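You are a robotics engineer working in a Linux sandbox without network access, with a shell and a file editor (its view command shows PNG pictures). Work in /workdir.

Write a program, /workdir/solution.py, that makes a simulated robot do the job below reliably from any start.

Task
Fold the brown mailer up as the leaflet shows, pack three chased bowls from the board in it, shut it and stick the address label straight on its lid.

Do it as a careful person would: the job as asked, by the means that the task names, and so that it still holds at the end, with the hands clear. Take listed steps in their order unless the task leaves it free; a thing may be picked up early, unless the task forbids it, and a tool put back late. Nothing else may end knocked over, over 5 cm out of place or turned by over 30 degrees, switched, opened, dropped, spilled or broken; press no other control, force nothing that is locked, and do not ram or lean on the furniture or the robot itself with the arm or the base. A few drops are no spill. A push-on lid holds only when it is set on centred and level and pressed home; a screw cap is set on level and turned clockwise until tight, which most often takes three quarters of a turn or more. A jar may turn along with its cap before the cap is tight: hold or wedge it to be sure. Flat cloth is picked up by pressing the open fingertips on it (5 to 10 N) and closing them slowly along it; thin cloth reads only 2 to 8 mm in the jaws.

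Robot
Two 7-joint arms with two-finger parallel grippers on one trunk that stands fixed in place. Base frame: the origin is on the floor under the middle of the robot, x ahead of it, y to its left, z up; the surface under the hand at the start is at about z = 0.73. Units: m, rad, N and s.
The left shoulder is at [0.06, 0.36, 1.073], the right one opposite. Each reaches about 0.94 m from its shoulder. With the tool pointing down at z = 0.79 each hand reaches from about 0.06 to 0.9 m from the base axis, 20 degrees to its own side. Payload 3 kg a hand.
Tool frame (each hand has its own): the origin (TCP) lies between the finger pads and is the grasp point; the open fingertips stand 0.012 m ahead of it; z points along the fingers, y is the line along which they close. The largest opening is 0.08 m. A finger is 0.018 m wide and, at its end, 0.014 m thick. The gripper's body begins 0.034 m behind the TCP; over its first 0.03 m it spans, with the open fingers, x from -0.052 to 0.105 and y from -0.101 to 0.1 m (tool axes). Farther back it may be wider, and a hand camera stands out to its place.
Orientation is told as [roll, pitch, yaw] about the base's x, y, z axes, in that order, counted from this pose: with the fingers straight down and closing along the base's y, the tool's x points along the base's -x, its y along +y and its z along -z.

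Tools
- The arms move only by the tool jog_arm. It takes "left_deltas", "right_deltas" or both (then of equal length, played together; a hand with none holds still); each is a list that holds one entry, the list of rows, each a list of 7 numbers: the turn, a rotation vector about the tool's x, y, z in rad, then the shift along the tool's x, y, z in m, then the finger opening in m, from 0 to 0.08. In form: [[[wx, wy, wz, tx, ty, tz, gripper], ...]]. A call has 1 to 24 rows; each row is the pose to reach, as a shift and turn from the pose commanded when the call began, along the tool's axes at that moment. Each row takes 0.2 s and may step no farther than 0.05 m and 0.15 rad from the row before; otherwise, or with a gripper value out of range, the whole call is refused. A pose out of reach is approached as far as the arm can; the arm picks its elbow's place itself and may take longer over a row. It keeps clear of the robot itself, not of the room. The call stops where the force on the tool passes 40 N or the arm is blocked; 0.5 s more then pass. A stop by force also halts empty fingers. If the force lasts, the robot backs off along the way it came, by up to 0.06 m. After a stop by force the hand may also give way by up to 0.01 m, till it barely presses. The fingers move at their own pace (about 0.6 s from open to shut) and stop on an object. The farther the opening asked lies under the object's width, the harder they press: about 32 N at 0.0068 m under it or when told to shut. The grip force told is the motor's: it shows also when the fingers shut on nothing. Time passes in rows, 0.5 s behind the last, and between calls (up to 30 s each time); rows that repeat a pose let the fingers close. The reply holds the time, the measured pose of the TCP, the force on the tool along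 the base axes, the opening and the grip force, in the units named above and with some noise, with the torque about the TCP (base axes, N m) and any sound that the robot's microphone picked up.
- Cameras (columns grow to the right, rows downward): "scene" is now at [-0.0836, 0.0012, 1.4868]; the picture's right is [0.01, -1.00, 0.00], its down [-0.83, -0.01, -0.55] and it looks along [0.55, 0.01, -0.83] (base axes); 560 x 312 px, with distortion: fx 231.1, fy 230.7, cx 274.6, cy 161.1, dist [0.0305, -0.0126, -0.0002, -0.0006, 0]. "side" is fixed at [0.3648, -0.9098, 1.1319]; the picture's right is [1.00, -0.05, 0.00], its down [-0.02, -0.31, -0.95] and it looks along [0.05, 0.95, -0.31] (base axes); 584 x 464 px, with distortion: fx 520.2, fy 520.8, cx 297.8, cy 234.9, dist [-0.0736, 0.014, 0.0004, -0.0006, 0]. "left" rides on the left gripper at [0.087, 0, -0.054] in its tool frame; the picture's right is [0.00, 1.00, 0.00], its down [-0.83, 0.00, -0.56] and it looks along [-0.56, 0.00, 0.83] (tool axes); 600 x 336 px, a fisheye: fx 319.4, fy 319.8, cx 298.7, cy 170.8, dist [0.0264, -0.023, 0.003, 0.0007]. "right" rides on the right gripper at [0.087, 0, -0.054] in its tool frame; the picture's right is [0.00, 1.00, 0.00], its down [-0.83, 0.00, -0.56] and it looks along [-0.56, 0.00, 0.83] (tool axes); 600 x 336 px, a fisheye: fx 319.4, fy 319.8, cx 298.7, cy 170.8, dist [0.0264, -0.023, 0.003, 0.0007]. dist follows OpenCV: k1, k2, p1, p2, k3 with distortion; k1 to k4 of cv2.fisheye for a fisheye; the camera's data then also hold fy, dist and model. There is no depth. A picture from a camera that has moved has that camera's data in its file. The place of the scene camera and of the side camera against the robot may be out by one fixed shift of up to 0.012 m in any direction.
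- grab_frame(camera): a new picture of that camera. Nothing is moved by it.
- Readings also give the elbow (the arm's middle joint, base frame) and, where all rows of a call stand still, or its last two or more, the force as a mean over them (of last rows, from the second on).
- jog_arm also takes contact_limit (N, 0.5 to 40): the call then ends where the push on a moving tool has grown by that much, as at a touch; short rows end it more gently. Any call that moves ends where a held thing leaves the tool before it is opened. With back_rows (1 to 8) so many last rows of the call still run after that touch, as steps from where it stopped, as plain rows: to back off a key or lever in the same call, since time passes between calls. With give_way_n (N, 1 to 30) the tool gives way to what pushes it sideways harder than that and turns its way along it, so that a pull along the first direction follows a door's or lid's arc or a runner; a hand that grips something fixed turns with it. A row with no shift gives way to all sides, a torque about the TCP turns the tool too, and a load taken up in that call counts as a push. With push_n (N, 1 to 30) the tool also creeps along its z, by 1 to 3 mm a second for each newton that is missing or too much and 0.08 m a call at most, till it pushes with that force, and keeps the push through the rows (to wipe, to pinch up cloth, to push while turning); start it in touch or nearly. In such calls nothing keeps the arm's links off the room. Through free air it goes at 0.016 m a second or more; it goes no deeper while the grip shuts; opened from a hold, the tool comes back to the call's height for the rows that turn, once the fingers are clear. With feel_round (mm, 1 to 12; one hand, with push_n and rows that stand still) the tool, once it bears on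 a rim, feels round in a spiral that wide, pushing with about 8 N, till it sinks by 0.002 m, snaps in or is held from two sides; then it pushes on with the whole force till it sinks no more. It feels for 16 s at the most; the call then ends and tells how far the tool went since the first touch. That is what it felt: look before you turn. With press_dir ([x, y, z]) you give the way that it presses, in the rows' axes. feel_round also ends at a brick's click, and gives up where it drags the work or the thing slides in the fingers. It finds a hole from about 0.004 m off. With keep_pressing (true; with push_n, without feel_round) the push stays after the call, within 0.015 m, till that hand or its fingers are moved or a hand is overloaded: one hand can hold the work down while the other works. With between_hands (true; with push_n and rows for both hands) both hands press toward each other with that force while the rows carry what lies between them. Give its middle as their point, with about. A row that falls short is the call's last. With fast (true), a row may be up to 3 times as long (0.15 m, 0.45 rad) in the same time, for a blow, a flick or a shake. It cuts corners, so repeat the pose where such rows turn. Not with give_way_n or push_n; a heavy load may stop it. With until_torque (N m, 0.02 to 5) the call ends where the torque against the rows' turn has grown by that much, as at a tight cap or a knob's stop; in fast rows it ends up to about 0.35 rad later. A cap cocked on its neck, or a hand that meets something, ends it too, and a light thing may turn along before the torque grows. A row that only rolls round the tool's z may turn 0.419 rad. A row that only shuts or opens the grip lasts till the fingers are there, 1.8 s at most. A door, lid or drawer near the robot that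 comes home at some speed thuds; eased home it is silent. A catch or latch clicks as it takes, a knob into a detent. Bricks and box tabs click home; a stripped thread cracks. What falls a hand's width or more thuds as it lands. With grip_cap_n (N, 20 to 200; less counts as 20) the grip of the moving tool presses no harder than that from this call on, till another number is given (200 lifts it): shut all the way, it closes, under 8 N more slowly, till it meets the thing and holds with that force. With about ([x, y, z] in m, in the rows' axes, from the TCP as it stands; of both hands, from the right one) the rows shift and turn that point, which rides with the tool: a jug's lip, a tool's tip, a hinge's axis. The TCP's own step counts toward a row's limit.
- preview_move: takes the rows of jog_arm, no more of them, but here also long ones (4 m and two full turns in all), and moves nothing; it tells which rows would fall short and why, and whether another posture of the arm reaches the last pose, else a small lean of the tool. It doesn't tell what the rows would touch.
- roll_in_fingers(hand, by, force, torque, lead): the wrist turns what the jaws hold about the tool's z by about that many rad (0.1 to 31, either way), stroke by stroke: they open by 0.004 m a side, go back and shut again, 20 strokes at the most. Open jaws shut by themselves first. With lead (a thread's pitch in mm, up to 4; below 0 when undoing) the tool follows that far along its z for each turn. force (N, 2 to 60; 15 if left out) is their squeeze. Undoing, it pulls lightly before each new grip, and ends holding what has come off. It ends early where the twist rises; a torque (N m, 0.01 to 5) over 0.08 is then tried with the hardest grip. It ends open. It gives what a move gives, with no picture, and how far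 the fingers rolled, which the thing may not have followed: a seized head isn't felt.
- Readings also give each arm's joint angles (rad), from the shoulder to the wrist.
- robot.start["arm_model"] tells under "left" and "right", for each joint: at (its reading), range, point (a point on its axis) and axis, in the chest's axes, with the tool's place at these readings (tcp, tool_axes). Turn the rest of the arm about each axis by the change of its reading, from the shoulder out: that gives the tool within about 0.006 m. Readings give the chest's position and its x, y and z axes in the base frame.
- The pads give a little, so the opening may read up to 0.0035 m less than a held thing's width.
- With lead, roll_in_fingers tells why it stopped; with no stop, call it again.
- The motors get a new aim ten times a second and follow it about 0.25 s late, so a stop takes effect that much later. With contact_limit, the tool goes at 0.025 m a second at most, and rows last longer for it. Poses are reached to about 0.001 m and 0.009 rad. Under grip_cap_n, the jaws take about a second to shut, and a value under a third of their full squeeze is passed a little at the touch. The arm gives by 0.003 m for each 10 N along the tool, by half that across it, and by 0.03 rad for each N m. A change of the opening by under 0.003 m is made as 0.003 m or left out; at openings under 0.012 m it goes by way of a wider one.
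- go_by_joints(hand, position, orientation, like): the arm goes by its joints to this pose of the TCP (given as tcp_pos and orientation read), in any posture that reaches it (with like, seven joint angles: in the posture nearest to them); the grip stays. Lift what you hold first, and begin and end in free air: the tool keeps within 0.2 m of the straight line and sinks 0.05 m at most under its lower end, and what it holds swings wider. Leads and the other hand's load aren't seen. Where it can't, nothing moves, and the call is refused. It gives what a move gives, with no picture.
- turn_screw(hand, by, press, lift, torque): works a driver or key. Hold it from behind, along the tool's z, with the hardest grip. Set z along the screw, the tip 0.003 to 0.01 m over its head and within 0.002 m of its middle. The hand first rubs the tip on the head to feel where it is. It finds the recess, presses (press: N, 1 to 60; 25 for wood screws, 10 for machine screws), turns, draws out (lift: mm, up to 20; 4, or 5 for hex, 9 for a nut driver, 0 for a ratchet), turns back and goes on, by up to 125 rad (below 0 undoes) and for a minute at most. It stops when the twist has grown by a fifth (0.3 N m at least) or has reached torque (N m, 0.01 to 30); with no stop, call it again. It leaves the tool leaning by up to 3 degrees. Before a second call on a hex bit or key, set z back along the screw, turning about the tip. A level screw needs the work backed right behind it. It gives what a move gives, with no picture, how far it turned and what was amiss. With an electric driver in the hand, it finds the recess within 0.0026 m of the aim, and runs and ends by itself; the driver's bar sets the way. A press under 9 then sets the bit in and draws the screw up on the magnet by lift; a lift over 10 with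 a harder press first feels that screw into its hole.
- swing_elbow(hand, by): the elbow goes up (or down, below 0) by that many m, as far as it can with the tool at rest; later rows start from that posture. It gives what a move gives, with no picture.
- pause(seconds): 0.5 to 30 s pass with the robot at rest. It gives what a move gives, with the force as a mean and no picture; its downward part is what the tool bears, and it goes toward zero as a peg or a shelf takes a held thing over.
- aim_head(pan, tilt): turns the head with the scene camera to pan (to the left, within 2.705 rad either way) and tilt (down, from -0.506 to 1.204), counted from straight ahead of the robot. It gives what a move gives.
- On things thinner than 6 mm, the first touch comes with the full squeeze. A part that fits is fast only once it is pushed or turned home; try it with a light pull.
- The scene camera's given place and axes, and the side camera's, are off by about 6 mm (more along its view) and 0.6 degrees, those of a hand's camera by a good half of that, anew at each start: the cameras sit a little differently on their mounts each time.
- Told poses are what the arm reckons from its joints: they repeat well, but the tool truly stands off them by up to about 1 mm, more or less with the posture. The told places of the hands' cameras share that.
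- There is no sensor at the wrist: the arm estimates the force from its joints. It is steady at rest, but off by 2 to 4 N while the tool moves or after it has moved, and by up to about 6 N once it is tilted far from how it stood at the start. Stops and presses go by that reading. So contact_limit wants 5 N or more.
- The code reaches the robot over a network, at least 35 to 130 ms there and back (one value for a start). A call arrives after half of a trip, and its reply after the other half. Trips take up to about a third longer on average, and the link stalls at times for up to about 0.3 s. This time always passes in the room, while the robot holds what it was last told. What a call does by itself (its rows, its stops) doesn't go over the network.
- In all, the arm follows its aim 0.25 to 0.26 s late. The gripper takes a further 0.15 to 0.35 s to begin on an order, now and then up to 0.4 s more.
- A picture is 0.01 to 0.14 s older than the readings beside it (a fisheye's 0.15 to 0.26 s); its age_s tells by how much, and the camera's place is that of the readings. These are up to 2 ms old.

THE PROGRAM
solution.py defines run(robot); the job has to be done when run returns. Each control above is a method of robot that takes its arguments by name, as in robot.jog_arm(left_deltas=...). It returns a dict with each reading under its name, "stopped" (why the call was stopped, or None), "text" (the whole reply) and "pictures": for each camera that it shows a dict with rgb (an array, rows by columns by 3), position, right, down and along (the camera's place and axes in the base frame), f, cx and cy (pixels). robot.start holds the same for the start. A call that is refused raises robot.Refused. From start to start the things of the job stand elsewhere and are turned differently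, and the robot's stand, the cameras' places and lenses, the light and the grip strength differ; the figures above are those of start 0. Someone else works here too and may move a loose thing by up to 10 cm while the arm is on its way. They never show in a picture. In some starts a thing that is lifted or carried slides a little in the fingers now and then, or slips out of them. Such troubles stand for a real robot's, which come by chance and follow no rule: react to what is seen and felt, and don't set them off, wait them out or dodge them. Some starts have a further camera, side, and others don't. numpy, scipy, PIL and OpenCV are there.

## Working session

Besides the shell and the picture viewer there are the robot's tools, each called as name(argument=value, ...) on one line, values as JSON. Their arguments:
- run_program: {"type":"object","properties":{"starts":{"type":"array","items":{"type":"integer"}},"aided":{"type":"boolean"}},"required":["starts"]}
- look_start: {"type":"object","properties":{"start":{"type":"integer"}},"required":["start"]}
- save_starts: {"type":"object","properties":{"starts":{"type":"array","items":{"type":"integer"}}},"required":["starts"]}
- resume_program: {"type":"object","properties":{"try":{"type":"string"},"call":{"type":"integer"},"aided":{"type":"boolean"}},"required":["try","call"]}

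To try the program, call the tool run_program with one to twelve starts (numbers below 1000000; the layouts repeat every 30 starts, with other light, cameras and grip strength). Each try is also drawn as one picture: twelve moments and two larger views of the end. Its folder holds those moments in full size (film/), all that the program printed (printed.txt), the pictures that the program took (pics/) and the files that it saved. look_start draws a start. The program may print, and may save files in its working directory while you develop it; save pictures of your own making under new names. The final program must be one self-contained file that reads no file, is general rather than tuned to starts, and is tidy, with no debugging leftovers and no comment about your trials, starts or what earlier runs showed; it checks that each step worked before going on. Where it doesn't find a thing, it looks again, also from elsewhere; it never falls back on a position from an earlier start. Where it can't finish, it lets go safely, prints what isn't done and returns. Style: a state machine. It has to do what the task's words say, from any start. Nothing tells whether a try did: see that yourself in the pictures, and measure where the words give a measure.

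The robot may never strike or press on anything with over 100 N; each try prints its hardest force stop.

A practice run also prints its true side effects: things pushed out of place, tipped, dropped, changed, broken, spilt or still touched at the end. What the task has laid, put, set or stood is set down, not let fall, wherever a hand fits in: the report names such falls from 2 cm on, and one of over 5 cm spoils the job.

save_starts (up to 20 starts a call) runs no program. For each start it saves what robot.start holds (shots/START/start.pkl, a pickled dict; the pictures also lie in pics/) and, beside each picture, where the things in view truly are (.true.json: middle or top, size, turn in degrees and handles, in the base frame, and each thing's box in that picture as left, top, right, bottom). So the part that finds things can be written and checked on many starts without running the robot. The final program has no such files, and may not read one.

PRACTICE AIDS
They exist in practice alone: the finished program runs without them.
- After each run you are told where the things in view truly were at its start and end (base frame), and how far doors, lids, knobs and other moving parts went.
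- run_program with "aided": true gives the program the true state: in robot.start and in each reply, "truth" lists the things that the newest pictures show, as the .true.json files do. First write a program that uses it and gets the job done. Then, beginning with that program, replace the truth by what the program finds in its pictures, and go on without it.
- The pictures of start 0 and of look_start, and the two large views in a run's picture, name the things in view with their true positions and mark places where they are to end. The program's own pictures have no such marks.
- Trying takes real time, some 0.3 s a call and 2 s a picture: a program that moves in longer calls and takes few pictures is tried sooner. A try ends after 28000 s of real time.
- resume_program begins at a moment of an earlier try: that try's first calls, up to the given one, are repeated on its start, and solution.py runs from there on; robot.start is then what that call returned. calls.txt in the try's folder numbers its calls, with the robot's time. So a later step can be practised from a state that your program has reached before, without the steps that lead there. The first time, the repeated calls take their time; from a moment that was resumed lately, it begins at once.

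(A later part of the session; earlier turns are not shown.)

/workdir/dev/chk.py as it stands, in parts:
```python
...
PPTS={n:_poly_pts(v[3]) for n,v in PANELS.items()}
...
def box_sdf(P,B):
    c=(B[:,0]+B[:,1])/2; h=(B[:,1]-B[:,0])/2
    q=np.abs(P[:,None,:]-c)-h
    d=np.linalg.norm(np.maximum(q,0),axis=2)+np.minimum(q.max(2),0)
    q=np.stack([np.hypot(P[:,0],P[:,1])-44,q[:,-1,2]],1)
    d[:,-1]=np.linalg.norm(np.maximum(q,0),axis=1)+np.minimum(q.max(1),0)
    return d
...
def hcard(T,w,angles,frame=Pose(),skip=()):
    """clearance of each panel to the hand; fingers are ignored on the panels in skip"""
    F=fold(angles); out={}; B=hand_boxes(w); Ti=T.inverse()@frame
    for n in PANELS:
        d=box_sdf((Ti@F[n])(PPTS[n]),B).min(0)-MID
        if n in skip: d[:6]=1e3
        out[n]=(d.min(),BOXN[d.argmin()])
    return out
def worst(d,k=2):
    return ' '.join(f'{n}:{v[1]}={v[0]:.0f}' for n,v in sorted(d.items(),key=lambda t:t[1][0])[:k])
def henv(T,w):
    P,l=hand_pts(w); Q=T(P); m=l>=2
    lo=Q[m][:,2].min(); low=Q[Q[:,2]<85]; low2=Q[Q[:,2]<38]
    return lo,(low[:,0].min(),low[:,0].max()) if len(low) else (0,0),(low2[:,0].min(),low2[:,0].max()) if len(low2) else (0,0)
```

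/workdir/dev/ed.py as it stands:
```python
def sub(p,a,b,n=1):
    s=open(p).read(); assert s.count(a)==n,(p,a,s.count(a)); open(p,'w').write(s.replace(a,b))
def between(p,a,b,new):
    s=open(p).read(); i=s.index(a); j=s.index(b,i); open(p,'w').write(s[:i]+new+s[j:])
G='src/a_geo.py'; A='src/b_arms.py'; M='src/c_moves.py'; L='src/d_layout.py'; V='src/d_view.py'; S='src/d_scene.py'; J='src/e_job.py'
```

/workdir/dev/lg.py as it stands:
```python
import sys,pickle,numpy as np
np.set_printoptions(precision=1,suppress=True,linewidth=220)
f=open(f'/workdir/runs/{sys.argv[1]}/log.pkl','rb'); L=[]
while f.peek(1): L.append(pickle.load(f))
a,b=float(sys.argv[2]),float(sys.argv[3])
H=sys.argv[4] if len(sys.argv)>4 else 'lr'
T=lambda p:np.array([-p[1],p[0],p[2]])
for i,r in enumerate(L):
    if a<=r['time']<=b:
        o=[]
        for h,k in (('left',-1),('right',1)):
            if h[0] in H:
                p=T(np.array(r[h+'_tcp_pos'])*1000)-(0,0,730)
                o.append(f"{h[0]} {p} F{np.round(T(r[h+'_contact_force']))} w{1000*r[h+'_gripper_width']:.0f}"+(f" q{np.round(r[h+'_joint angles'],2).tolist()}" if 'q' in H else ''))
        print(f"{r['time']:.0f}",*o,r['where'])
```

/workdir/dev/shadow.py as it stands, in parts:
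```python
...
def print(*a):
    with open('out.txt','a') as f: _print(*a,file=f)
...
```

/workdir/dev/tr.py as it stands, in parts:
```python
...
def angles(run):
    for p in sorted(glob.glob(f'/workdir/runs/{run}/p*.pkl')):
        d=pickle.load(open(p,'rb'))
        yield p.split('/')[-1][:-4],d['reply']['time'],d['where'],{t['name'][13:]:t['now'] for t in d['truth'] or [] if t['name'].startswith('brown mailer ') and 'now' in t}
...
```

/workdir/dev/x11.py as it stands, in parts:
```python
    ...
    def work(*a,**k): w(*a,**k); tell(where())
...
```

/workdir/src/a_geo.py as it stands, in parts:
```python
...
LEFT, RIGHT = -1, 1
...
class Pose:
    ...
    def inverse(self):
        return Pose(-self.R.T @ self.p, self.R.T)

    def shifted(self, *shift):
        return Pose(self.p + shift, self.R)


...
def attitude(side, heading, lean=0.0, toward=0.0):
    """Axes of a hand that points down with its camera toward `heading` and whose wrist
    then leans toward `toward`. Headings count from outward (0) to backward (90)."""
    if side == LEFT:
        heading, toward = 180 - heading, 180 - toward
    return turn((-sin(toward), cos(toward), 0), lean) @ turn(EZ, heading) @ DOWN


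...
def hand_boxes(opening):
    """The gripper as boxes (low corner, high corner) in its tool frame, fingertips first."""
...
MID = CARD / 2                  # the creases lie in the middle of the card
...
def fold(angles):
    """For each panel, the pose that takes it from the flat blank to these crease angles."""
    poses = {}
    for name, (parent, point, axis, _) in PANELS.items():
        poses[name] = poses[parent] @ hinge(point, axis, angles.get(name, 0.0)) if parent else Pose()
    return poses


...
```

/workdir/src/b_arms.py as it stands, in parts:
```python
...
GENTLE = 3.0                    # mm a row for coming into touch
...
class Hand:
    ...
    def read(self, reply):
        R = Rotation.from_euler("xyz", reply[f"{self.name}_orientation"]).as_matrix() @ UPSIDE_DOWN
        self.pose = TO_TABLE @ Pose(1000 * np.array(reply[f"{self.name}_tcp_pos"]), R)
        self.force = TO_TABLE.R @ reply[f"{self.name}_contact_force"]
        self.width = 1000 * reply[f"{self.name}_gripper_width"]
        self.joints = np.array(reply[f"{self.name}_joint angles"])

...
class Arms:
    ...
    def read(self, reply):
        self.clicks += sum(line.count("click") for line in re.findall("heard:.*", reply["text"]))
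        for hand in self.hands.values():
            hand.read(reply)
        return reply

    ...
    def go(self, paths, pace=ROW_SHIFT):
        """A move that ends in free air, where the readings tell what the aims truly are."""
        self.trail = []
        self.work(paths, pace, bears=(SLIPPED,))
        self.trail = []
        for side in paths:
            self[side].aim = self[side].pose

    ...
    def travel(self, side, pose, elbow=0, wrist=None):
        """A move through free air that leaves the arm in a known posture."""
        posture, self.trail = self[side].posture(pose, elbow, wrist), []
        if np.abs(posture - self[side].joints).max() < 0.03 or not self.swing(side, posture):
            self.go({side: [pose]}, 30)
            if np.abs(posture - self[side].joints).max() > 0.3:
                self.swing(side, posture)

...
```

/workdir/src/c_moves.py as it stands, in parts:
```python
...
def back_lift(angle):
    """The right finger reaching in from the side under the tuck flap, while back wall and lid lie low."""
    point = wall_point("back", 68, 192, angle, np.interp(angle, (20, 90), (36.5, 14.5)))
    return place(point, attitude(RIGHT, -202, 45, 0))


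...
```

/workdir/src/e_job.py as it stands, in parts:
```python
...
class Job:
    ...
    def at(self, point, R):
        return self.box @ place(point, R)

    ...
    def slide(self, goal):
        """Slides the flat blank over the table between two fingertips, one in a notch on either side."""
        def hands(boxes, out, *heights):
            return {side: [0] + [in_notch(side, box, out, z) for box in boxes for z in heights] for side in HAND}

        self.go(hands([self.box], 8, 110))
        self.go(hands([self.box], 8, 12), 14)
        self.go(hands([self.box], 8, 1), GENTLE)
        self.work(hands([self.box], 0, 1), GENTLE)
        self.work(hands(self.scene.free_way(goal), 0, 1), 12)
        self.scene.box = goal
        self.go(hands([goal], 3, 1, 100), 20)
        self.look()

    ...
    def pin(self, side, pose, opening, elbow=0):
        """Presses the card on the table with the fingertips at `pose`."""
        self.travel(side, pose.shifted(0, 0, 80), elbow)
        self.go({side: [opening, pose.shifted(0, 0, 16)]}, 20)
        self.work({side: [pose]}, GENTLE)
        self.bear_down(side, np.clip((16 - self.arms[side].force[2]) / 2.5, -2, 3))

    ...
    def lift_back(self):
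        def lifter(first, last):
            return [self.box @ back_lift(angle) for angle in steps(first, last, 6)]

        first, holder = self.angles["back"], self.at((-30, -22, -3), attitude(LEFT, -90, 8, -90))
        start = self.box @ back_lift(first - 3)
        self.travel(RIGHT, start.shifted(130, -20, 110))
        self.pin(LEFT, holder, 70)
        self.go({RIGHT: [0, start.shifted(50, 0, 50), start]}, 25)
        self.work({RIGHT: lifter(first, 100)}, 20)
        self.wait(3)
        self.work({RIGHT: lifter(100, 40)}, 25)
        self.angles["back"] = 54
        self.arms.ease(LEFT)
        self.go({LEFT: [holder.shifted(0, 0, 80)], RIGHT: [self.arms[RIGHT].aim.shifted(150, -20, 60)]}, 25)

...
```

View /workdir/v/s.png

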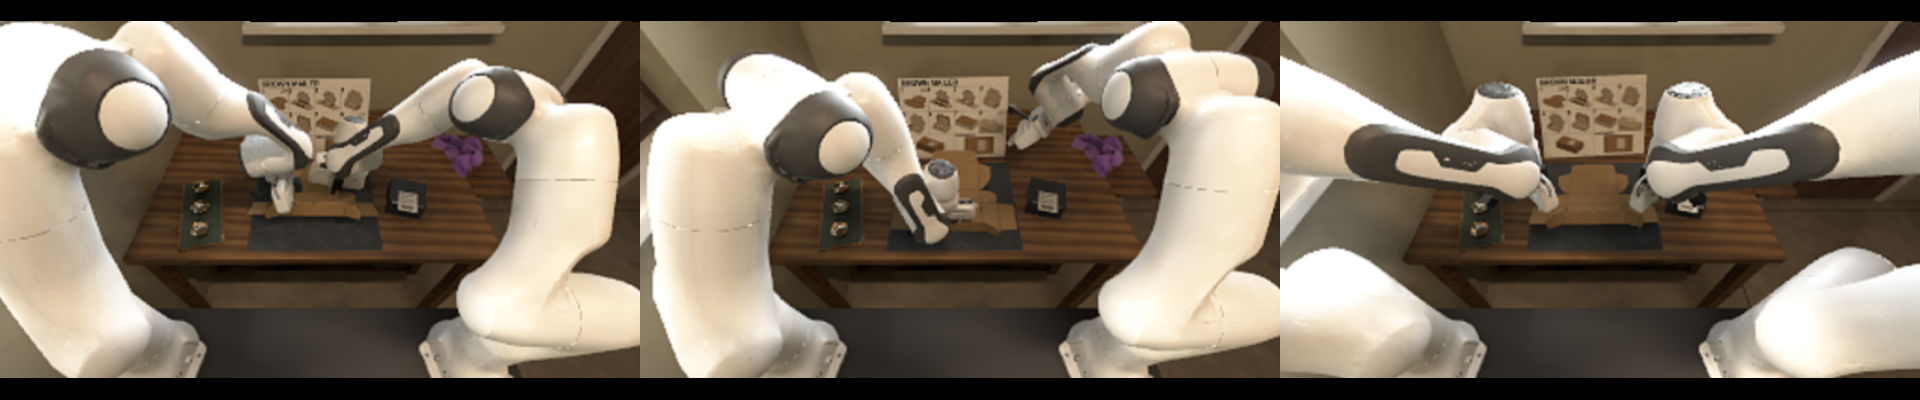

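```bash
cd /workdir; cat > dev/t1.py <<'E'
exec(open('src/a_geo.py').read()); exec(open('src/b_arms.py').read()); exec(open('src/c_moves.py').read()); exec(open('dev/chk.py').read())
for sh in (0,8,11,14):
  for B in (17,20,22,25,28):
    o=[]
    for k in (50,30,20,10,0):
        T=back_lift(19).shifted(sh+k,0,sh+k); o.append(worst(hcard(T,0,{'back':B,'front':90}),1))
    print(sh,B,o)
for a in range(22,101,6):
    T=back_lift(a)
    # find the resting angle of the lid on the finger
    for B in np.arange(max(a-10,20),120,0.5):
        d=hcard(T,0,{'back':B,'front':90},skip=())
        F=fold({'back':B}); e=box_sdf((T.inverse()@F['tuck'])(PPTS['tuck']),hand_boxes(0))[:,:6].min()-MID
        if e>=0: break
    print(a,B,worst(hcard(T,0,{'back':B,'front':90},skip=('tuck',)),3))
E
python3 dev/t1.py
```

```text
0 17 ['tuck:tip=33', 'tuck:tip=5', 'tuck:tip=-6', 'tuck:tip=-3', 'tuck:fin2=-6']
0 20 ['tuck:tip=26', 'tuck:tip=-0', 'tuck:tip=-0', 'tuck:fin=-3', 'tuck:fin2=-5']
0 22 ['tuck:tip=23', 'tuck:tip=5', 'tuck:fin=2', 'tuck:fin2=-2', 'tuck:body=-4']
0 25 ['tuck:tip=20', 'tuck:tip=12', 'tuck:fin2=7', 'right wing:body=2', 'tuck:body=-8']
0 28 ['tuck:tip=22', 'tuck:fin=17', 'right wing:body=8', 'right wing:body=-3', 'right wing:body=-11']
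8 17 ['tuck:tip=44', 'tuck:tip=16', 'tuck:tip=2', 'tuck:tip=-6', 'tuck:fin=-5']
8 20 ['tuck:tip=37', 'tuck:tip=10', 'tuck:tip=-0', 'tuck:tip=-0', 'tuck:fin=-2']
8 22 ['tuck:tip=33', 'tuck:tip=7', 'tuck:tip=5', 'tuck:fin=1', 'tuck:fin2=-2']
8 25 ['tuck:tip=29', 'tuck:tip=12', 'tuck:fin=11', 'tuck:fin2=6', 'right wing:body=0']
8 28 ['tuck:tip=29', 'tuck:tip=20', 'tuck:fin2=16', 'right wing:body=5', 'right wing:body=-5']
11 17 ['tuck:tip=49', 'tuck:tip=20', 'tuck:tip=6', 'tuck:tip=-6', 'tuck:tip=-3']
11 20 ['tuck:tip=42', 'tuck:tip=14', 'tuck:tip=0', 'tuck:tip=-0', 'tuck:fin=-3']
11 22 ['tuck:tip=38', 'tuck:tip=11', 'tuck:tip=5', 'tuck:fin=3', 'tuck:fin2=-1']
11 25 ['tuck:tip=33', 'tuck:tip=13', 'tuck:tip=12', 'tuck:fin2=8', 'right wing:body=3']
11 28 ['tuck:tip=32', 'tuck:tip=20', 'tuck:fin=17', 'right wing:body=9', 'right wing:body=-2']
14 17 ['tuck:tip=53', 'tuck:tip=24', 'tuck:tip=10', 'tuck:tip=-4', 'tuck:tip=-6']
14 20 ['tuck:tip=46', 'tuck:tip=18', 'tuck:tip=4', 'tuck:tip=-0', 'tuck:fin=-3']
14 22 ['tuck:tip=42', 'tuck:tip=15', 'tuck:tip=5', 'tuck:tip=5', 'tuck:fin=1']
14 25 ['tuck:tip=37', 'tuck:tip=15', 'tuck:tip=12', 'tuck:fin=9', 'tuck:fin2=4']
14 28 ['tuck:tip=35', 'tuck:tip=20', 'tuck:fin=18', 'right wing:body=13', 'right wing:body=1']
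22 26.0 tuck:body=-5 right wing:body=-2 lid:body=2
28 33.0 tuck:body=-5 right wing:body=4 lid:body=4
34 39.0 tuck:body=-3 lid:body=9 right wing:body=11
40 45.0 tuck:body=-1 lid:body=14 right wing:body=17
46 50.5 tuck:body=3 lid:body=20 right wing:body=25
52 56.0 tuck:body=6 lid:fin2=25 right wing:block=26
58 61.5 tuck:body=10 lid:tip=26 right wing:block=28
64 67.5 tuck:body=12 lid:tip=24 right wing:block=31
70 71.5 tuck:body=16 lid:tip=19 right wing:tip=33
76 77.5 tuck:body=18 lid:tip=19 right wing:tip=33
82 84.0 tuck:body=20 lid:tip=20 right wing:tip=34
88 78.0 lid:tip=16 tuck:body=25 right wing:tip=27
94 95.5 lid:tip=22 tuck:body=23 right wing:tip=34
100 101.0 lid:tip=22 tuck:body=25 right wing:tip=33
```

```bash
cd /workdir; python3 - <<'E'
exec(open('dev/ed.py').read())
sub(J,'''        first, holder = self.angles["back"], self.at((-30, -22, -3), attitude(LEFT, -90, 8, -90))
        start = self.box @ back_lift(first - 3)
        self.travel(RIGHT, start.shifted(130, -20, 110))
        self.pin(LEFT, holder, 70)
        self.go({RIGHT: [0, start.shifted(50, 0, 50), start]}, 25)
''','''        first, holder = max(self.angles["back"], 21), self.at((-30, -22, -3), attitude(LEFT, -90, 8, -90))
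        start = (self.box @ back_lift(first - 3)).shifted(11, 0, -5)
        self.travel(RIGHT, start.shifted(120, -20, 115))
        self.pin(LEFT, holder, 70)
        self.go({RIGHT: [0, start.shifted(45, 0, 45), start]}, 14)
''')
E
cat > dev/t1.py <<'E'
exec(open('src/a_geo.py').read()); exec(open('src/b_arms.py').read()); exec(open('src/c_moves.py').read()); exec(open('dev/chk.py').read())
for B in (14,16,18,20,22,25,28):
    o=[]
    for k in (45,30,20,10,0):
        T=back_lift(19).shifted(11+k,0,-5+k); o.append(worst(hcard(T,0,{'back':B,'front':90}),1))
    print(B,o,henv(T,0)[0], henv(back_lift(18).shifted(11,0,-5),0)[0])
E
python3 dev/t1.py; python3 dev/lg.py 086_start17 40 60; dev/o 086_start15 200 | grep -n -i -A2 "lift the back"
```

```text
14 ['tuck:tip=38', 'tuck:tip=16', 'tuck:tip=2', 'tuck:tip=-3', 'tuck:fin=-4'] 15.26333989068663 11.875075408460646
16 ['tuck:tip=33', 'tuck:tip=12', 'tuck:tip=1', 'tuck:tip=1', 'tuck:fin=-1'] 15.26333989068663 11.875075408460646
18 ['tuck:tip=29', 'tuck:tip=10', 'tuck:tip=5', 'tuck:fin=3', 'tuck:fin2=-1'] 15.26333989068663 11.875075408460646
20 ['tuck:tip=27', 'tuck:tip=11', 'tuck:tip=10', 'tuck:fin=7', 'right wing:body=-1'] 15.26333989068663 11.875075408460646
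22 ['tuck:tip=25', 'tuck:tip=15', 'tuck:fin=14', 'right wing:body=6', 'right wing:body=-4'] 15.26333989068663 11.875075408460646
25 ['tuck:tip=27', 'tuck:tip=23', 'right wing:body=11', 'right wing:body=0', 'right wing:body=-8'] 15.26333989068663 11.875075408460646
28 ['tuck:tip=31', 'right wing:body=17', 'right wing:body=6', 'right wing:body=-5', 'right wing:body=-13'] 15.26333989068663 11.875075408460646
45 l [-61.8 600.9 121.3] F[ 0. -0.  1.] w0 r [194.  505.  120.9] F[ 0.  1. -0.] w0 slide:5<bring_to_edge:10
47 l [-64.6 600.1  24.8] F[-1. -0.  2.] w0 r [193.4 505.3  24.5] F[-0.  2.  0.] w0 slide:6<bring_to_edge:10
49 l [-64.  601.1  12.3] F[-0. -1.  2.] w0 r [193.9 505.6  12.6] F[0. 2. 1.] w0 slide:7<bring_to_edge:10
51 l [-64.2 600.   25.3] F[-0. -1.  1.] w0 r [193.3 505.1  24.2] F[-0.  3.  1.] w0 succeeds:2<withdraw:10
54 l [-63.6 600.1 235.6] F[-1. -0.  0.] w0 r [193.3 505.3  24.2] F[-0.  3.  1.] w0 lift:6<succeeds:2
58 l [-63.6 600.1 235.3] F[-0. -0.  0.] w0 r [194.  504.9 234.4] F[ 0.  0. -0.] w0 lift:6<succeeds:2
12:lift the back wall, attempt 1
13-   !! stopped in row 8 (left hand): OVER t=210 lift_back:8
14-Trouble: stopped in row 8 (left hand): the force on the tool passed its limit at 40 N 
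--
16:lift the back wall, attempt 2
17-   !! stopped in row 10 (left hand): OVER t=254 lift_back:11
18-   <21 t268> M=-11,482,1 d=-0,1,1 e=1,-1,-0 q1.2 B=48
```

```bash
cd /workdir; python3 - <<'E'
exec(open('dev/ed.py').read())
sub(J,".shifted(11, 0, -5)",".shifted(13, 0, -4)")
sub(J,"        self.go(hands([self.box], 8, 1), GENTLE)\n","        self.work(hands([self.box], 8, 1), GENTLE)\n")
E
cat dev/dry.py | head -80; timeout 500 python3 dev/dry.py 0:215,21:515,1:465 card 2>&1 | tail -70
```

```text
exec(open('/workdir/dev/dry0.py').read())
import io,contextlib
if os.environ.get('EL'): EL.update(eval(os.environ['EL']))
for arg in sys.argv[1].split(','):
    n,e=arg.split(':'); r=Fake(int(n),float(e),len(sys.argv)>2); r.job=Job(r)
    with contextlib.redirect_stdout(io.StringIO()) as out:
        try: r.job.run()
        except Failed as t: print('FAILED',t)
    print(f'== {arg} t={r.st["time"]:.0f} calls={r.calls} swings={r.swings}',*[l for l in out.getvalue().split('\n') if l.startswith(('Not','FAIL','Trouble'))])
    G={}
    for (kind,w),(v,x) in r.issues.items():
        if not ('card' in kind and v>-2.5): G.setdefault(kind,[]).append((v,x,w))
    for kind,L in G.items():
        seen={}
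        for v,x,w in L:
            k=w.split('<')[0].split(':')[0]
            if k not in seen or v<seen[k][0]: seen[k]=(v,x,w)
        print('  '+kind+':',' | '.join(f'{v:.0f} {x} @{w}' for v,x,w in list(seen.values())[:5]),f'(+{len(seen)-5})'*(len(seen)>5))
== 0:215 t=835 calls=272 swings=119
  card right: -3 front:tip @let_go:4<crease_front:17 | -3 right wing:body @lift_back:8<succeeds:2 | -15 right inner:body @press_tabs_home:10<fold_side:11 
  gap: 4 l6/fork @fold_ear:11<fold_ears:3 | 19 body/body @fold_tuck:9<succeeds:2 
  card left: -15 left inner:body @press_tabs_home:10<fold_side:11 
  feeder right: 11  @raise_side:12<succeeds:2 | 10  @take_label:12<stick_label:8 
== 21:515 t=807 calls=273 swings=107
  card right: -3 front:tip @let_go:4<crease_front:17 | -3 right wing:body @lift_back:8<succeeds:2 | -15 right inner:body @press_tabs_home:10<fold_side:11 
  feeder right: 14  @lift_back:8<succeeds:2 | 12  @fold_wing:7<succeeds:2 | 10  @take_label:12<stick_label:8 
  limit left: 0 j7 @fold_ear:10<fold_ears:5 | 0 j6 @fold_tuck:9<succeeds:2 
  card left: -15 left inner:body @press_tabs_home:10<fold_side:11 
  REACH left: -2 [ 1.7  1.1 -1.2  2.4  0.  -0.5 -0.4] @fold_tuck:9<succeeds:2 
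  gap: 19 body/body @fold_tuck:9<succeeds:2 | 14 fork/body @shut:14<succeeds:2 
== 1:465 t=801 calls=272 swings=106
  card right: -3 front:tip @let_go:4<crease_front:17 | -3 right wing:body @lift_back:8<succeeds:2 | -15 right inner:body @press_tabs_home:10<fold_side:11 
  card left: -15 left inner:body @press_tabs_home:10<fold_side:11 
  gap: 19 body/body @fold_tuck:9<succeeds:2 
  feeder right: 10  @take_label:12<stick_label:8 
```

```bash
cd /workdir; dev/mk3
```

```text
(no output)
```

run_program(starts=[31,33,34,36,40,41,42,43,44,46,48,49], aided=true)

```text
start 31: the program ran to its end; ended at 683 s after 397 calls; force stops 0; side effects: none; picture: runs/104_start31/film.png
truly, at the start (base frame, m): brown mailer middle [0.602, 0.049, 0.731], turned -93.0 degrees; chased bowl middle [0.708, 0.426, 0.751], turned -80.0 degrees; brown mailer inside top [0.606, 0.049, 0.733], turned -93.0 degrees; chased bowl middle [0.52, 0.394, 0.751], turned -80.0 degrees; chased bowl middle [0.614, 0.41, 0.751], turned -80.0 degrees; address label middle [0.596, -0.358, 0.805], turned -55.0 degrees; brown mailer left front ear middle [0.525, 0.179, 0.731], turned to -0.0 degrees (shut 90.0, open 0.0); board middle [0.614, 0.41, 0.735], turned -80.0 degrees; brown mailer left inner wall middle [0.613, 0.238, 0.731], turned to 0.0 degrees (shut 90.0, open 0.0); brown mailer left wall top middle [0.611, 0.208, 0.731], turned to 0.0 degrees (shut 90.0, open 0.0); brown mailer right front ear middle [0.511, -0.072, 0.731], turned to -0.0 degrees (shut 90.0, open 0.0); brown mailer left outer wall middle [0.609, 0.179, 0.731], turned to -0.0 degrees (shut 90.0, open 0.0); brown mailer front wall middle [0.517, 0.053, 0.731], turned to 0.0 degrees (shut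 90.0, open 0.0); brown mailer right outer wall middle [0.595, -0.081, 0.731], turned to -0.0 degrees (shut 90.0, open 0.0); brown mailer right wall top middle [0.594, -0.111, 0.731], turned to 0.0 degrees (shut 90.0, open 0.0); brown mailer right inner wall middle [0.592, -0.14, 0.731], turned to 0.0 degrees (shut 90.0, open 0.0)
truly, at the end (base frame, m): brown mailer middle [0.494, -0.004, 0.731], turned -88.0 degrees; chased bowl middle [0.708, 0.426, 0.751], turned -80.0 degrees; brown mailer inside top [0.498, -0.003, 0.733], turned -88.0 degrees; chased bowl middle [0.52, 0.394, 0.751], turned -80.0 degrees; chased bowl middle [0.614, 0.41, 0.751], turned -80.0 degrees; address label middle [0.596, -0.358, 0.805], turned -55.0 degrees; brown mailer left lid wing middle [0.553, 0.11, 0.844], turned to -0.1 degrees (shut 90.0, open 0.0); brown mailer left inner wall middle [0.491, 0.106, 0.785], turned to 65.6 degrees (shut 90.0, open 0.0); brown mailer right lid wing middle [0.561, -0.113, 0.844], turned to 0.6 degrees (shut 90.0, open 0.0); brown mailer right front ear middle [0.427, -0.129, 0.756], turned to -25.2 degrees (shut 90.0, open 0.0); brown mailer left wall top middle [0.49, 0.132, 0.776], turned to 51.4 degrees (shut 90.0, open 0.0); brown mailer left front ear middle [0.456, 0.098, 0.759], turned to 83.5 degrees (shut 90.0, open 0.0); brown mailer tuck flap middle [0.559, -0.001, 0.922], turned to 0.4 degrees (shut 90.0, open 0.0); brown mailer left outer wall middle [0.49, 0.116, 0.752], turned to 51.1 degrees (shut 90.0, open 0.0); brown mailer left back ear middle [0.525, 0.1, 0.758], turned to 84.7 degrees (shut 90.0, open 0.0); brown mailer right wall top middle [0.5, -0.163, 0.732], turned to -0.0 degrees (shut 90.0, open 0.0)
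truly, parts that move: brown mailer left front ear turns from 90 (shut) to 0 (open) degrees: -0 at the start, -52.4 to 143.5 on the way, 83.5 at the end; brown mailer left inner wall turns from 90 (shut) to 0 (open) degrees: 0 at the start, 0 to 110.8 on the way, 65.6 at the end; brown mailer left wall top turns from 90 (shut) to 0 (open) degrees: 0 at the start, -0.1 to 99.1 on the way, 51.4 at the end; brown mailer right front ear turns from 90 (shut) to 0 (open) degrees: -0 at the start, -52.4 to -0 on the way, -25.2 at the end; brown mailer left outer wall turns from 90 (shut) to 0 (open) degrees: -0 at the start, -0 to 90.5 on the way, 51.1 at the end; brown mailer front wall turns from 90 (shut) to 0 (open) degrees: 0 at the start, 0 to 154.6 on the way, 85.8 at the end; brown mailer right outer wall turns from 90 (shut) to 0 (open) degrees: -0 at the start, -0 to 0.6 on the way, 0.6 at the end; brown mailer right wall top turns from 90 (shut) to 0 (open) degrees: 0 at the start, 0 to 0 on the way, -0 at the end

start 33: the program ran to its end; ended at 974 s after 538 calls; force stops 1, the hardest at 40 N; side effects: none; picture: runs/104_start33/film.png
truly, at the start (base frame, m): brown mailer middle [0.487, -0.014, 0.731], turned -108.0 degrees; chased bowl middle [0.409, 0.331, 0.751], turned -77.0 degrees; brown mailer inside top [0.491, -0.015, 0.733], turned -108.0 degrees; chased bowl middle [0.594, 0.373, 0.751], turned -77.0 degrees; chased bowl middle [0.501, 0.352, 0.751], turned -77.0 degrees; address label middle [0.422, -0.297, 0.805], turned -94.0 degrees; brown mailer back wall middle [0.568, -0.039, 0.731], turned to -0.0 degrees (shut 90.0, open 0.0); brown mailer front wall middle [0.405, 0.012, 0.731], turned to 0.0 degrees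 (shut 90.0, open 0.0); brown mailer right outer wall middle [0.447, -0.137, 0.731], turned to -0.0 degrees (shut 90.0, open 0.0); brown mailer right back ear middle [0.529, -0.159, 0.731], turned to 0.0 degrees (shut 90.0, open 0.0); brown mailer right wall top middle [0.438, -0.166, 0.731], turned to 0.0 degrees (shut 90.0, open 0.0); brown mailer right front ear middle [0.368, -0.108, 0.731], turned to -0.0 degrees (shut 90.0, open 0.0); brown mailer right inner wall middle [0.43, -0.194, 0.731], turned to 0.0 degrees (shut 90.0, open 0.0); brown mailer left outer wall middle [0.526, 0.11, 0.731], turned to -0.0 degrees (shut 90.0, open 0.0); brown mailer lid middle [0.648, -0.065, 0.731], turned to -0.0 degrees (shut 90.0, open 0.0); brown mailer left back ear middle [0.605, 0.081, 0.731], turned to 0.0 degrees (shut 90.0, open 0.0)
truly, at the end (base frame, m): brown mailer middle [0.512, 0.002, 0.731], turned -90.0 degrees; chased bowl middle [0.537, -0.045, 0.744], turned -62.0 degrees; brown mailer inside top [0.516, 0.002, 0.733], turned -90.0 degrees; chased bowl middle [0.537, 0.052, 0.744], turned -88.0 degrees; chased bowl middle [0.502, 0.002, 0.744], turned -76.0 degrees; address label middle [0.513, -0.021, 0.784], turned -90.0 degrees; brown mailer left wall top middle [0.511, 0.102, 0.785], turned to 83.8 degrees (shut 90.0, open 0.0); brown mailer right wall top middle [0.513, -0.099, 0.785], turned to 83.0 degrees (shut 90.0, open 0.0); brown mailer left front ear middle [0.478, 0.101, 0.757], turned to 89.5 degrees (shut 90.0, open 0.0); brown mailer right front ear middle [0.48, -0.099, 0.757], turned to 89.5 degrees (shut 90.0, open 0.0); brown mailer left lid wing middle [0.511, 0.094, 0.763], turned to 88.8 degrees (shut 90.0, open 0.0); brown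 mailer left outer wall middle [0.511, 0.105, 0.758], turned to 89.5 degrees (shut 90.0, open 0.0); brown mailer left inner wall middle [0.511, 0.098, 0.759], turned to 95.4 degrees (shut 90.0, open 0.0); brown mailer right lid wing middle [0.513, -0.09, 0.763], turned to 90.0 degrees (shut 90.0, open 0.0); brown mailer right outer wall middle [0.513, -0.102, 0.758], turned to 89.5 degrees (shut 90.0, open 0.0); brown mailer right inner wall middle [0.513, -0.095, 0.759], turned to 96.1 degrees (shut 90.0, open 0.0)
truly, parts that move: brown mailer back wall turns from 90 (shut) to 0 (open) degrees: -0 at the start, -0 to 148.4 on the way, 90.8 at the end; brown mailer front wall turns from 90 (shut) to 0 (open) degrees: 0 at the start, -0.2 to 155.7 on the way, 89.4 at the end; brown mailer right outer wall turns from 90 (shut) to 0 (open) degrees: -0 at the start, -0 to 90.5 on the way, 89.5 at the end; brown mailer right back ear turns from 90 (shut) to 0 (open) degrees: 0 at the start, -28.6 to 136.5 on the way, 89.5 at the end; brown mailer right wall top turns from 90 (shut) to 0 (open) degrees: 0 at the start, 0 to 99.1 on the way, 83 at the end; brown mailer right front ear turns from 90 (shut) to 0 (open) degrees: -0 at the start, -56 to 143.5 on the way, 89.5 at the end; brown mailer right inner wall turns from 90 (shut) to 0 (open) degrees: 0 at the start, 0 to 108.1 on the way, 96.1 at the end; brown mailer left outer wall turns from 90 (shut) to 0 (open) degrees: -0 at the start, -0.1 to 90.5 on the way, 89.5 at the end

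start 34: the program ran to its end; ended at 1058 s after 566 calls; force stops 1, the hardest at 40 N; side effects: none; picture: runs/104_start34/film.png
truly, at the start (base frame, m): brown mailer middle [0.437, 0.07, 0.731], turned -102.0 degrees; chased bowl middle [0.623, 0.318, 0.751], turned -115.0 degrees; brown mailer inside top [0.441, 0.069, 0.733], turned -102.0 degrees; chased bowl middle [0.537, 0.358, 0.751], turned -115.0 degrees; chased bowl middle [0.451, 0.397, 0.751], turned -115.0 degrees; address label middle [0.492, -0.383, 0.805], turned -80.0 degrees; brown mailer right lid wing middle [0.581, -0.074, 0.731], turned to 0.0 degrees (shut 90.0, open 0.0); brown mailer right back ear middle [0.493, -0.071, 0.731], turned to 0.0 degrees (shut 90.0, open 0.0); brown mailer right wall top middle [0.404, -0.086, 0.731], turned to 0.0 degrees (shut 90.0, open 0.0); brown mailer right inner wall middle [0.398, -0.115, 0.731], turned to 0.0 degrees (shut 90.0, open 0.0); brown mailer right outer wall middle [0.41, -0.057, 0.731], turned to -0.0 degrees (shut 90.0, open 0.0); brown mailer lid middle [0.603, 0.035, 0.731], turned to -0.0 degrees (shut 90.0, open 0.0); brown mailer back wall middle [0.521, 0.052, 0.731], turned to -0.0 degrees (shut 90.0, open 0.0); brown mailer tuck flap middle [0.681, 0.018, 0.731], turned to -0.0 degrees (shut 90.0, open 0.0); label feeder middle [0.535, -0.375, 0.767], turned -80.0 degrees; brown mailer left front ear middle [0.381, 0.211, 0.731], turned to -0.0 degrees (shut 90.0, open 0.0)
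truly, at the end (base frame, m): brown mailer middle [0.509, 0.003, 0.731], turned -86.0 degrees; chased bowl middle [0.538, -0.038, 0.744], turned -104.0 degrees; brown mailer inside top [0.513, 0.003, 0.733], turned -86.0 degrees; chased bowl middle [0.531, 0.052, 0.744], turned -122.0 degrees; chased bowl middle [0.502, 0.004, 0.744], turned -114.0 degrees; address label middle [0.505, -0.022, 0.784], turned -86.0 degrees; brown mailer left wall top middle [0.502, 0.103, 0.784], turned to 90.7 degrees (shut 90.0, open 0.0); brown mailer right wall top middle [0.515, -0.097, 0.785], turned to 84.2 degrees (shut 90.0, open 0.0); brown mailer left front ear middle [0.469, 0.101, 0.757], turned to 89.5 degrees (shut 90.0, open 0.0); brown mailer right front ear middle [0.482, -0.099, 0.757], turned to 89.5 degrees (shut 90.0, open 0.0); brown mailer left lid wing middle [0.503, 0.094, 0.763], turned to 90.3 degrees (shut 90.0, open 0.0); brown mailer left outer wall middle [0.502, 0.106, 0.758], turned to 89.5 degrees (shut 90.0, open 0.0); brown mailer left inner wall middle [0.503, 0.099, 0.758], turned to 88.5 degrees (shut 90.0, open 0.0); brown mailer right lid wing middle [0.514, -0.09, 0.763], turned to 88.8 degrees (shut 90.0, open 0.0); brown mailer right outer wall middle [0.515, -0.101, 0.758], turned to 89.5 degrees (shut 90.0, open 0.0); brown mailer right inner wall middle [0.515, -0.094, 0.759], turned to 94.9 degrees (shut 90.0, open 0.0)
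truly, parts that move: brown mailer right lid wing turns from 90 (shut) to 0 (open) degrees: 0 at the start, 0 to 151.4 on the way, 88.8 at the end; brown mailer right back ear turns from 90 (shut) to 0 (open) degrees: 0 at the start, -32.2 to 138.1 on the way, 89.5 at the end; brown mailer right wall top turns from 90 (shut) to 0 (open) degrees: 0 at the start, 0 to 99.2 on the way, 84.2 at the end; brown mailer right inner wall turns from 90 (shut) to 0 (open) degrees: 0 at the start, 0 to 109.3 on the way, 94.9 at the end; brown mailer right outer wall turns from 90 (shut) to 0 (open) degrees: -0 at the start, -0 to 90.5 on the way, 89.5 at the end; brown mailer lid turns from 90 (shut) to 0 (open) degrees: -0 at the start, -2.2 to 91.5 on the way, 91.5 at the end; brown mailer back wall turns from 90 (shut) to 0 (open) degrees: -0 at the start, -0 to 149.3 on the way, 90.8 at the end; brown mailer tuck flap turns from 90 (shut) to 0 (open) degrees: -0 at the start, -0.4 to 130.2 on the way, 88 at the end

start 36: the program ran to its end; ended at 62 s after 51 calls; force stops 0; side effects: none; picture: runs/104_start36/film.png
truly, at the start (base frame, m): brown mailer middle [0.538, -0.015, 0.731], turned -80.0 degrees; chased bowl middle [0.618, 0.39, 0.751], turned -91.0 degrees; brown mailer inside top [0.542, -0.014, 0.733], turned -80.0 degrees; chased bowl middle [0.523, 0.392, 0.751], turned -91.0 degrees; chased bowl middle [0.713, 0.388, 0.751], turned -91.0 degrees; address label middle [0.506, -0.34, 0.805], turned -116.0 degrees; brown mailer front wall middle [0.454, -0.03, 0.731], turned to 0.0 degrees (shut 90.0, open 0.0); brown mailer right front ear middle [0.477, -0.154, 0.731], turned to -0.0 degrees (shut 90.0, open 0.0); board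 middle [0.618, 0.39, 0.735], turned -91.0 degrees; brown mailer right outer wall middle [0.561, -0.142, 0.731], turned to -0.0 degrees (shut 90.0, open 0.0); brown mailer right wall top middle [0.566, -0.172, 0.731], turned to 0.0 degrees (shut 90.0, open 0.0); brown mailer left inner wall middle [0.503, 0.171, 0.731], turned to 0.0 degrees (shut 90.0, open 0.0); brown mailer right inner wall middle [0.572, -0.201, 0.731], turned to 0.0 degrees (shut 90.0, open 0.0); brown mailer back wall middle [0.622, 0.001, 0.731], turned to -0.0 degrees (shut 90.0, open 0.0); brown mailer right back ear middle [0.643, -0.123, 0.731], turned to 0.0 degrees (shut 90.0, open 0.0); brown mailer left front ear middle [0.432, 0.094, 0.731], turned to -0.0 degrees (shut 90.0, open 0.0)
truly, at the end (base frame, m): brown mailer middle [0.538, -0.015, 0.731], turned -80.0 degrees; chased bowl middle [0.618, 0.39, 0.751], turned -91.0 degrees; brown mailer inside top [0.542, -0.014, 0.733], turned -80.0 degrees; chased bowl middle [0.523, 0.392, 0.751], turned -91.0 degrees; chased bowl middle [0.713, 0.388, 0.751], turned -91.0 degrees; address label middle [0.506, -0.34, 0.805], turned -116.0 degrees; brown mailer right front ear middle [0.477, -0.154, 0.731], turned to -0.0 degrees (shut 90.0, open 0.0); brown mailer left front ear middle [0.432, 0.094, 0.731], turned to -0.0 degrees (shut 90.0, open 0.0); brown mailer left inner wall middle [0.503, 0.171, 0.731], turned to 0.0 degrees (shut 90.0, open 0.0); brown mailer left wall top middle [0.509, 0.143, 0.731], turned to 0.0 degrees (shut 90.0, open 0.0); brown mailer left outer wall middle [0.514, 0.113, 0.731], turned to -0.0 degrees (shut 90.0, open 0.0); brown mailer right outer wall middle [0.561, -0.142, 0.731], turned to -0.0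 degrees (shut 90.0, open 0.0); brown mailer right wall top middle [0.566, -0.172, 0.731], turned to 0.0 degrees (shut 90.0, open 0.0); brown mailer front wall middle [0.454, -0.03, 0.731], turned to 0.0 degrees (shut 90.0, open 0.0); brown mailer right inner wall middle [0.572, -0.201, 0.731], turned to 0.0 degrees (shut 90.0, open 0.0); brown mailer left back ear middle [0.598, 0.124, 0.731], turned to 0.0 degrees (shut 90.0, open 0.0)
truly, parts that move: brown mailer front wall turns from 90 (shut) to 0 (open) degrees: 0 at the start, 0 to 0 on the way, 0 at the end; brown mailer right front ear turns from 90 (shut) to 0 (open) degrees: -0 at the start, -0 to -0 on the way, -0 at the end; brown mailer right outer wall turns from 90 (shut) to 0 (open) degrees: -0 at the start, -0 to -0 on the way, -0 at the end; brown mailer right wall top turns from 90 (shut) to 0 (open) degrees: 0 at the start, 0 to 0 on the way, 0 at the end; brown mailer left inner wall turns from 90 (shut) to 0 (open) degrees: 0 at the start, 0 to 0 on the way, 0 at the end; brown mailer right inner wall turns from 90 (shut) to 0 (open) degrees: 0 at the start, 0 to 0 on the way, 0 at the end; brown mailer back wall turns from 90 (shut) to 0 (open) degrees: -0 at the start, -0 to -0 on the way, -0 at the end; brown mailer right back ear turns from 90 (shut) to 0 (open) degrees: 0 at the start, 0 to 0 on the way, 0 at the end

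start 40: the program ran to its end; ended at 1023 s after 541 calls; force stops 0; side effects: none; picture: runs/104_start40/film.png
truly, at the start (base frame, m): brown mailer middle [0.492, 0.034, 0.731], turned -115.0 degrees; chased bowl middle [0.494, 0.367, 0.751], turned -85.0 degrees; brown mailer inside top [0.495, 0.032, 0.733], turned -115.0 degrees; chased bowl middle [0.684, 0.383, 0.751], turned -85.0 degrees; chased bowl middle [0.589, 0.375, 0.751], turned -85.0 degrees; address label middle [0.493, -0.302, 0.805], turned -98.0 degrees; brown mailer right outer wall middle [0.437, -0.084, 0.731], turned to -0.0 degrees (shut 90.0, open 0.0); brown mailer right front ear middle [0.362, -0.045, 0.731], turned to -0.0 degrees (shut 90.0, open 0.0); brown mailer right wall top middle [0.425, -0.111, 0.731], turned to 0.0 degrees (shut 90.0, open 0.0); brown mailer right inner wall middle [0.412, -0.138, 0.731], turned to 0.0 degrees (shut 90.0, open 0.0); brown mailer front wall middle [0.414, 0.07, 0.731], turned to 0.0 degrees (shut 90.0, open 0.0); brown mailer right back ear middle [0.515, -0.116, 0.731], turned to 0.0 degrees (shut 90.0, open 0.0); board middle [0.589, 0.375, 0.735], turned -85.0 degrees; brown mailer back wall middle [0.569, -0.002, 0.731], turned to -0.0 degrees (shut 90.0, open 0.0); brown mailer left front ear middle [0.468, 0.183, 0.731], turned to -0.0 degrees (shut 90.0, open 0.0); brown mailer left inner wall middle [0.571, 0.206, 0.731], turned to 0.0 degrees (shut 90.0, open 0.0)
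truly, at the end (base frame, m): brown mailer middle [0.511, 0.001, 0.731], turned -91.0 degrees; chased bowl middle [0.535, -0.049, 0.744], turned -70.0 degrees; brown mailer inside top [0.515, 0.001, 0.733], turned -91.0 degrees; chased bowl middle [0.538, 0.046, 0.744], turned -98.0 degrees; chased bowl middle [0.503, 0.001, 0.744], turned -85.0 degrees; address label middle [0.51, -0.021, 0.784], turned -90.0 degrees; brown mailer left wall top middle [0.512, 0.102, 0.785], turned to 81.2 degrees (shut 90.0, open 0.0); brown mailer right wall top middle [0.51, -0.099, 0.785], turned to 83.7 degrees (shut 90.0, open 0.0); brown mailer left front ear middle [0.478, 0.102, 0.757], turned to 89.5 degrees (shut 90.0, open 0.0); brown mailer right front ear middle [0.476, -0.098, 0.757], turned to 89.5 degrees (shut 90.0, open 0.0); brown mailer left lid wing middle [0.512, 0.094, 0.763], turned to 88.8 degrees (shut 90.0, open 0.0); brown mailer right lid wing middle [0.51, -0.091, 0.763], turned to 89.7 degrees (shut 90.0, open 0.0); brown mailer right outer wall middle [0.51, -0.102, 0.758], turned to 89.5 degrees (shut 90.0, open 0.0); brown mailer left outer wall middle [0.512, 0.105, 0.758], turned to 89.5 degrees (shut 90.0, open 0.0); brown mailer left inner wall middle [0.512, 0.098, 0.76], turned to 97.9 degrees (shut 90.0, open 0.0); brown mailer right inner wall middle [0.51, -0.095, 0.759], turned to 95.4 degrees (shut 90.0, open 0.0)
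truly, parts that move: brown mailer right outer wall turns from 90 (shut) to 0 (open) degrees: -0 at the start, -0 to 90.5 on the way, 89.5 at the end; brown mailer right front ear turns from 90 (shut) to 0 (open) degrees: -0 at the start, -51.9 to 144.6 on the way, 89.5 at the end; brown mailer right wall top turns from 90 (shut) to 0 (open) degrees: 0 at the start, 0 to 99.3 on the way, 83.7 at the end; brown mailer right inner wall turns from 90 (shut) to 0 (open) degrees: 0 at the start, 0 to 109.1 on the way, 95.4 at the end; brown mailer front wall turns from 90 (shut) to 0 (open) degrees: 0 at the start, -0.1 to 154.4 on the way, 89.4 at the end; brown mailer right back ear turns from 90 (shut) to 0 (open) degrees: 0 at the start, -29.7 to 135.7 on the way, 89.5 at the end; brown mailer back wall turns from 90 (shut) to 0 (open) degrees: -0 at the start, -0 to 148.7 on the way, 90.8 at the end; brown mailer left front ear turns from 90 (shut) to 0 (open) degrees: -0 at the start, -51.9 to 145.8 on the way, 89.5 at the end

start 41: the program ran to its end; ended at 968 s after 525 calls; force stops 0; side effects: none; picture: runs/104_start41/film.png
truly, at the start (base frame, m): brown mailer middle [0.426, 0.011, 0.731], turned -104.0 degrees; chased bowl middle [0.593, 0.42, 0.751], turned -82.0 degrees; brown mailer inside top [0.43, 0.01, 0.733], turned -104.0 degrees; chased bowl middle [0.498, 0.407, 0.751], turned -82.0 degrees; chased bowl middle [0.404, 0.395, 0.751], turned -82.0 degrees; address label middle [0.477, -0.327, 0.805], turned -123.0 degrees; brown mailer right lid wing middle [0.566, -0.138, 0.731], turned to 0.0 degrees (shut 90.0, open 0.0); board middle [0.498, 0.407, 0.735], turned -82.0 degrees; brown mailer lid middle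 [0.591, -0.029, 0.731], turned to -0.0 degrees (shut 90.0, open 0.0); brown mailer right back ear middle [0.479, -0.132, 0.731], turned to 0.0 degrees (shut 90.0, open 0.0); brown mailer back wall middle [0.509, -0.01, 0.731], turned to -0.0 degrees (shut 90.0, open 0.0); brown mailer tuck flap middle [0.669, -0.048, 0.731], turned to -0.0 degrees (shut 90.0, open 0.0); brown mailer right outer wall middle [0.396, -0.116, 0.731], turned to -0.0 degrees (shut 90.0, open 0.0); brown mailer right wall top middle [0.389, -0.145, 0.731], turned to 0.0 degrees (shut 90.0, open 0.0); brown mailer right inner wall middle [0.382, -0.173, 0.731], turned to 0.0 degrees (shut 90.0, open 0.0); brown mailer left lid wing middle [0.619, 0.079, 0.731], turned to 0.0 degrees (shut 90.0, open 0.0)
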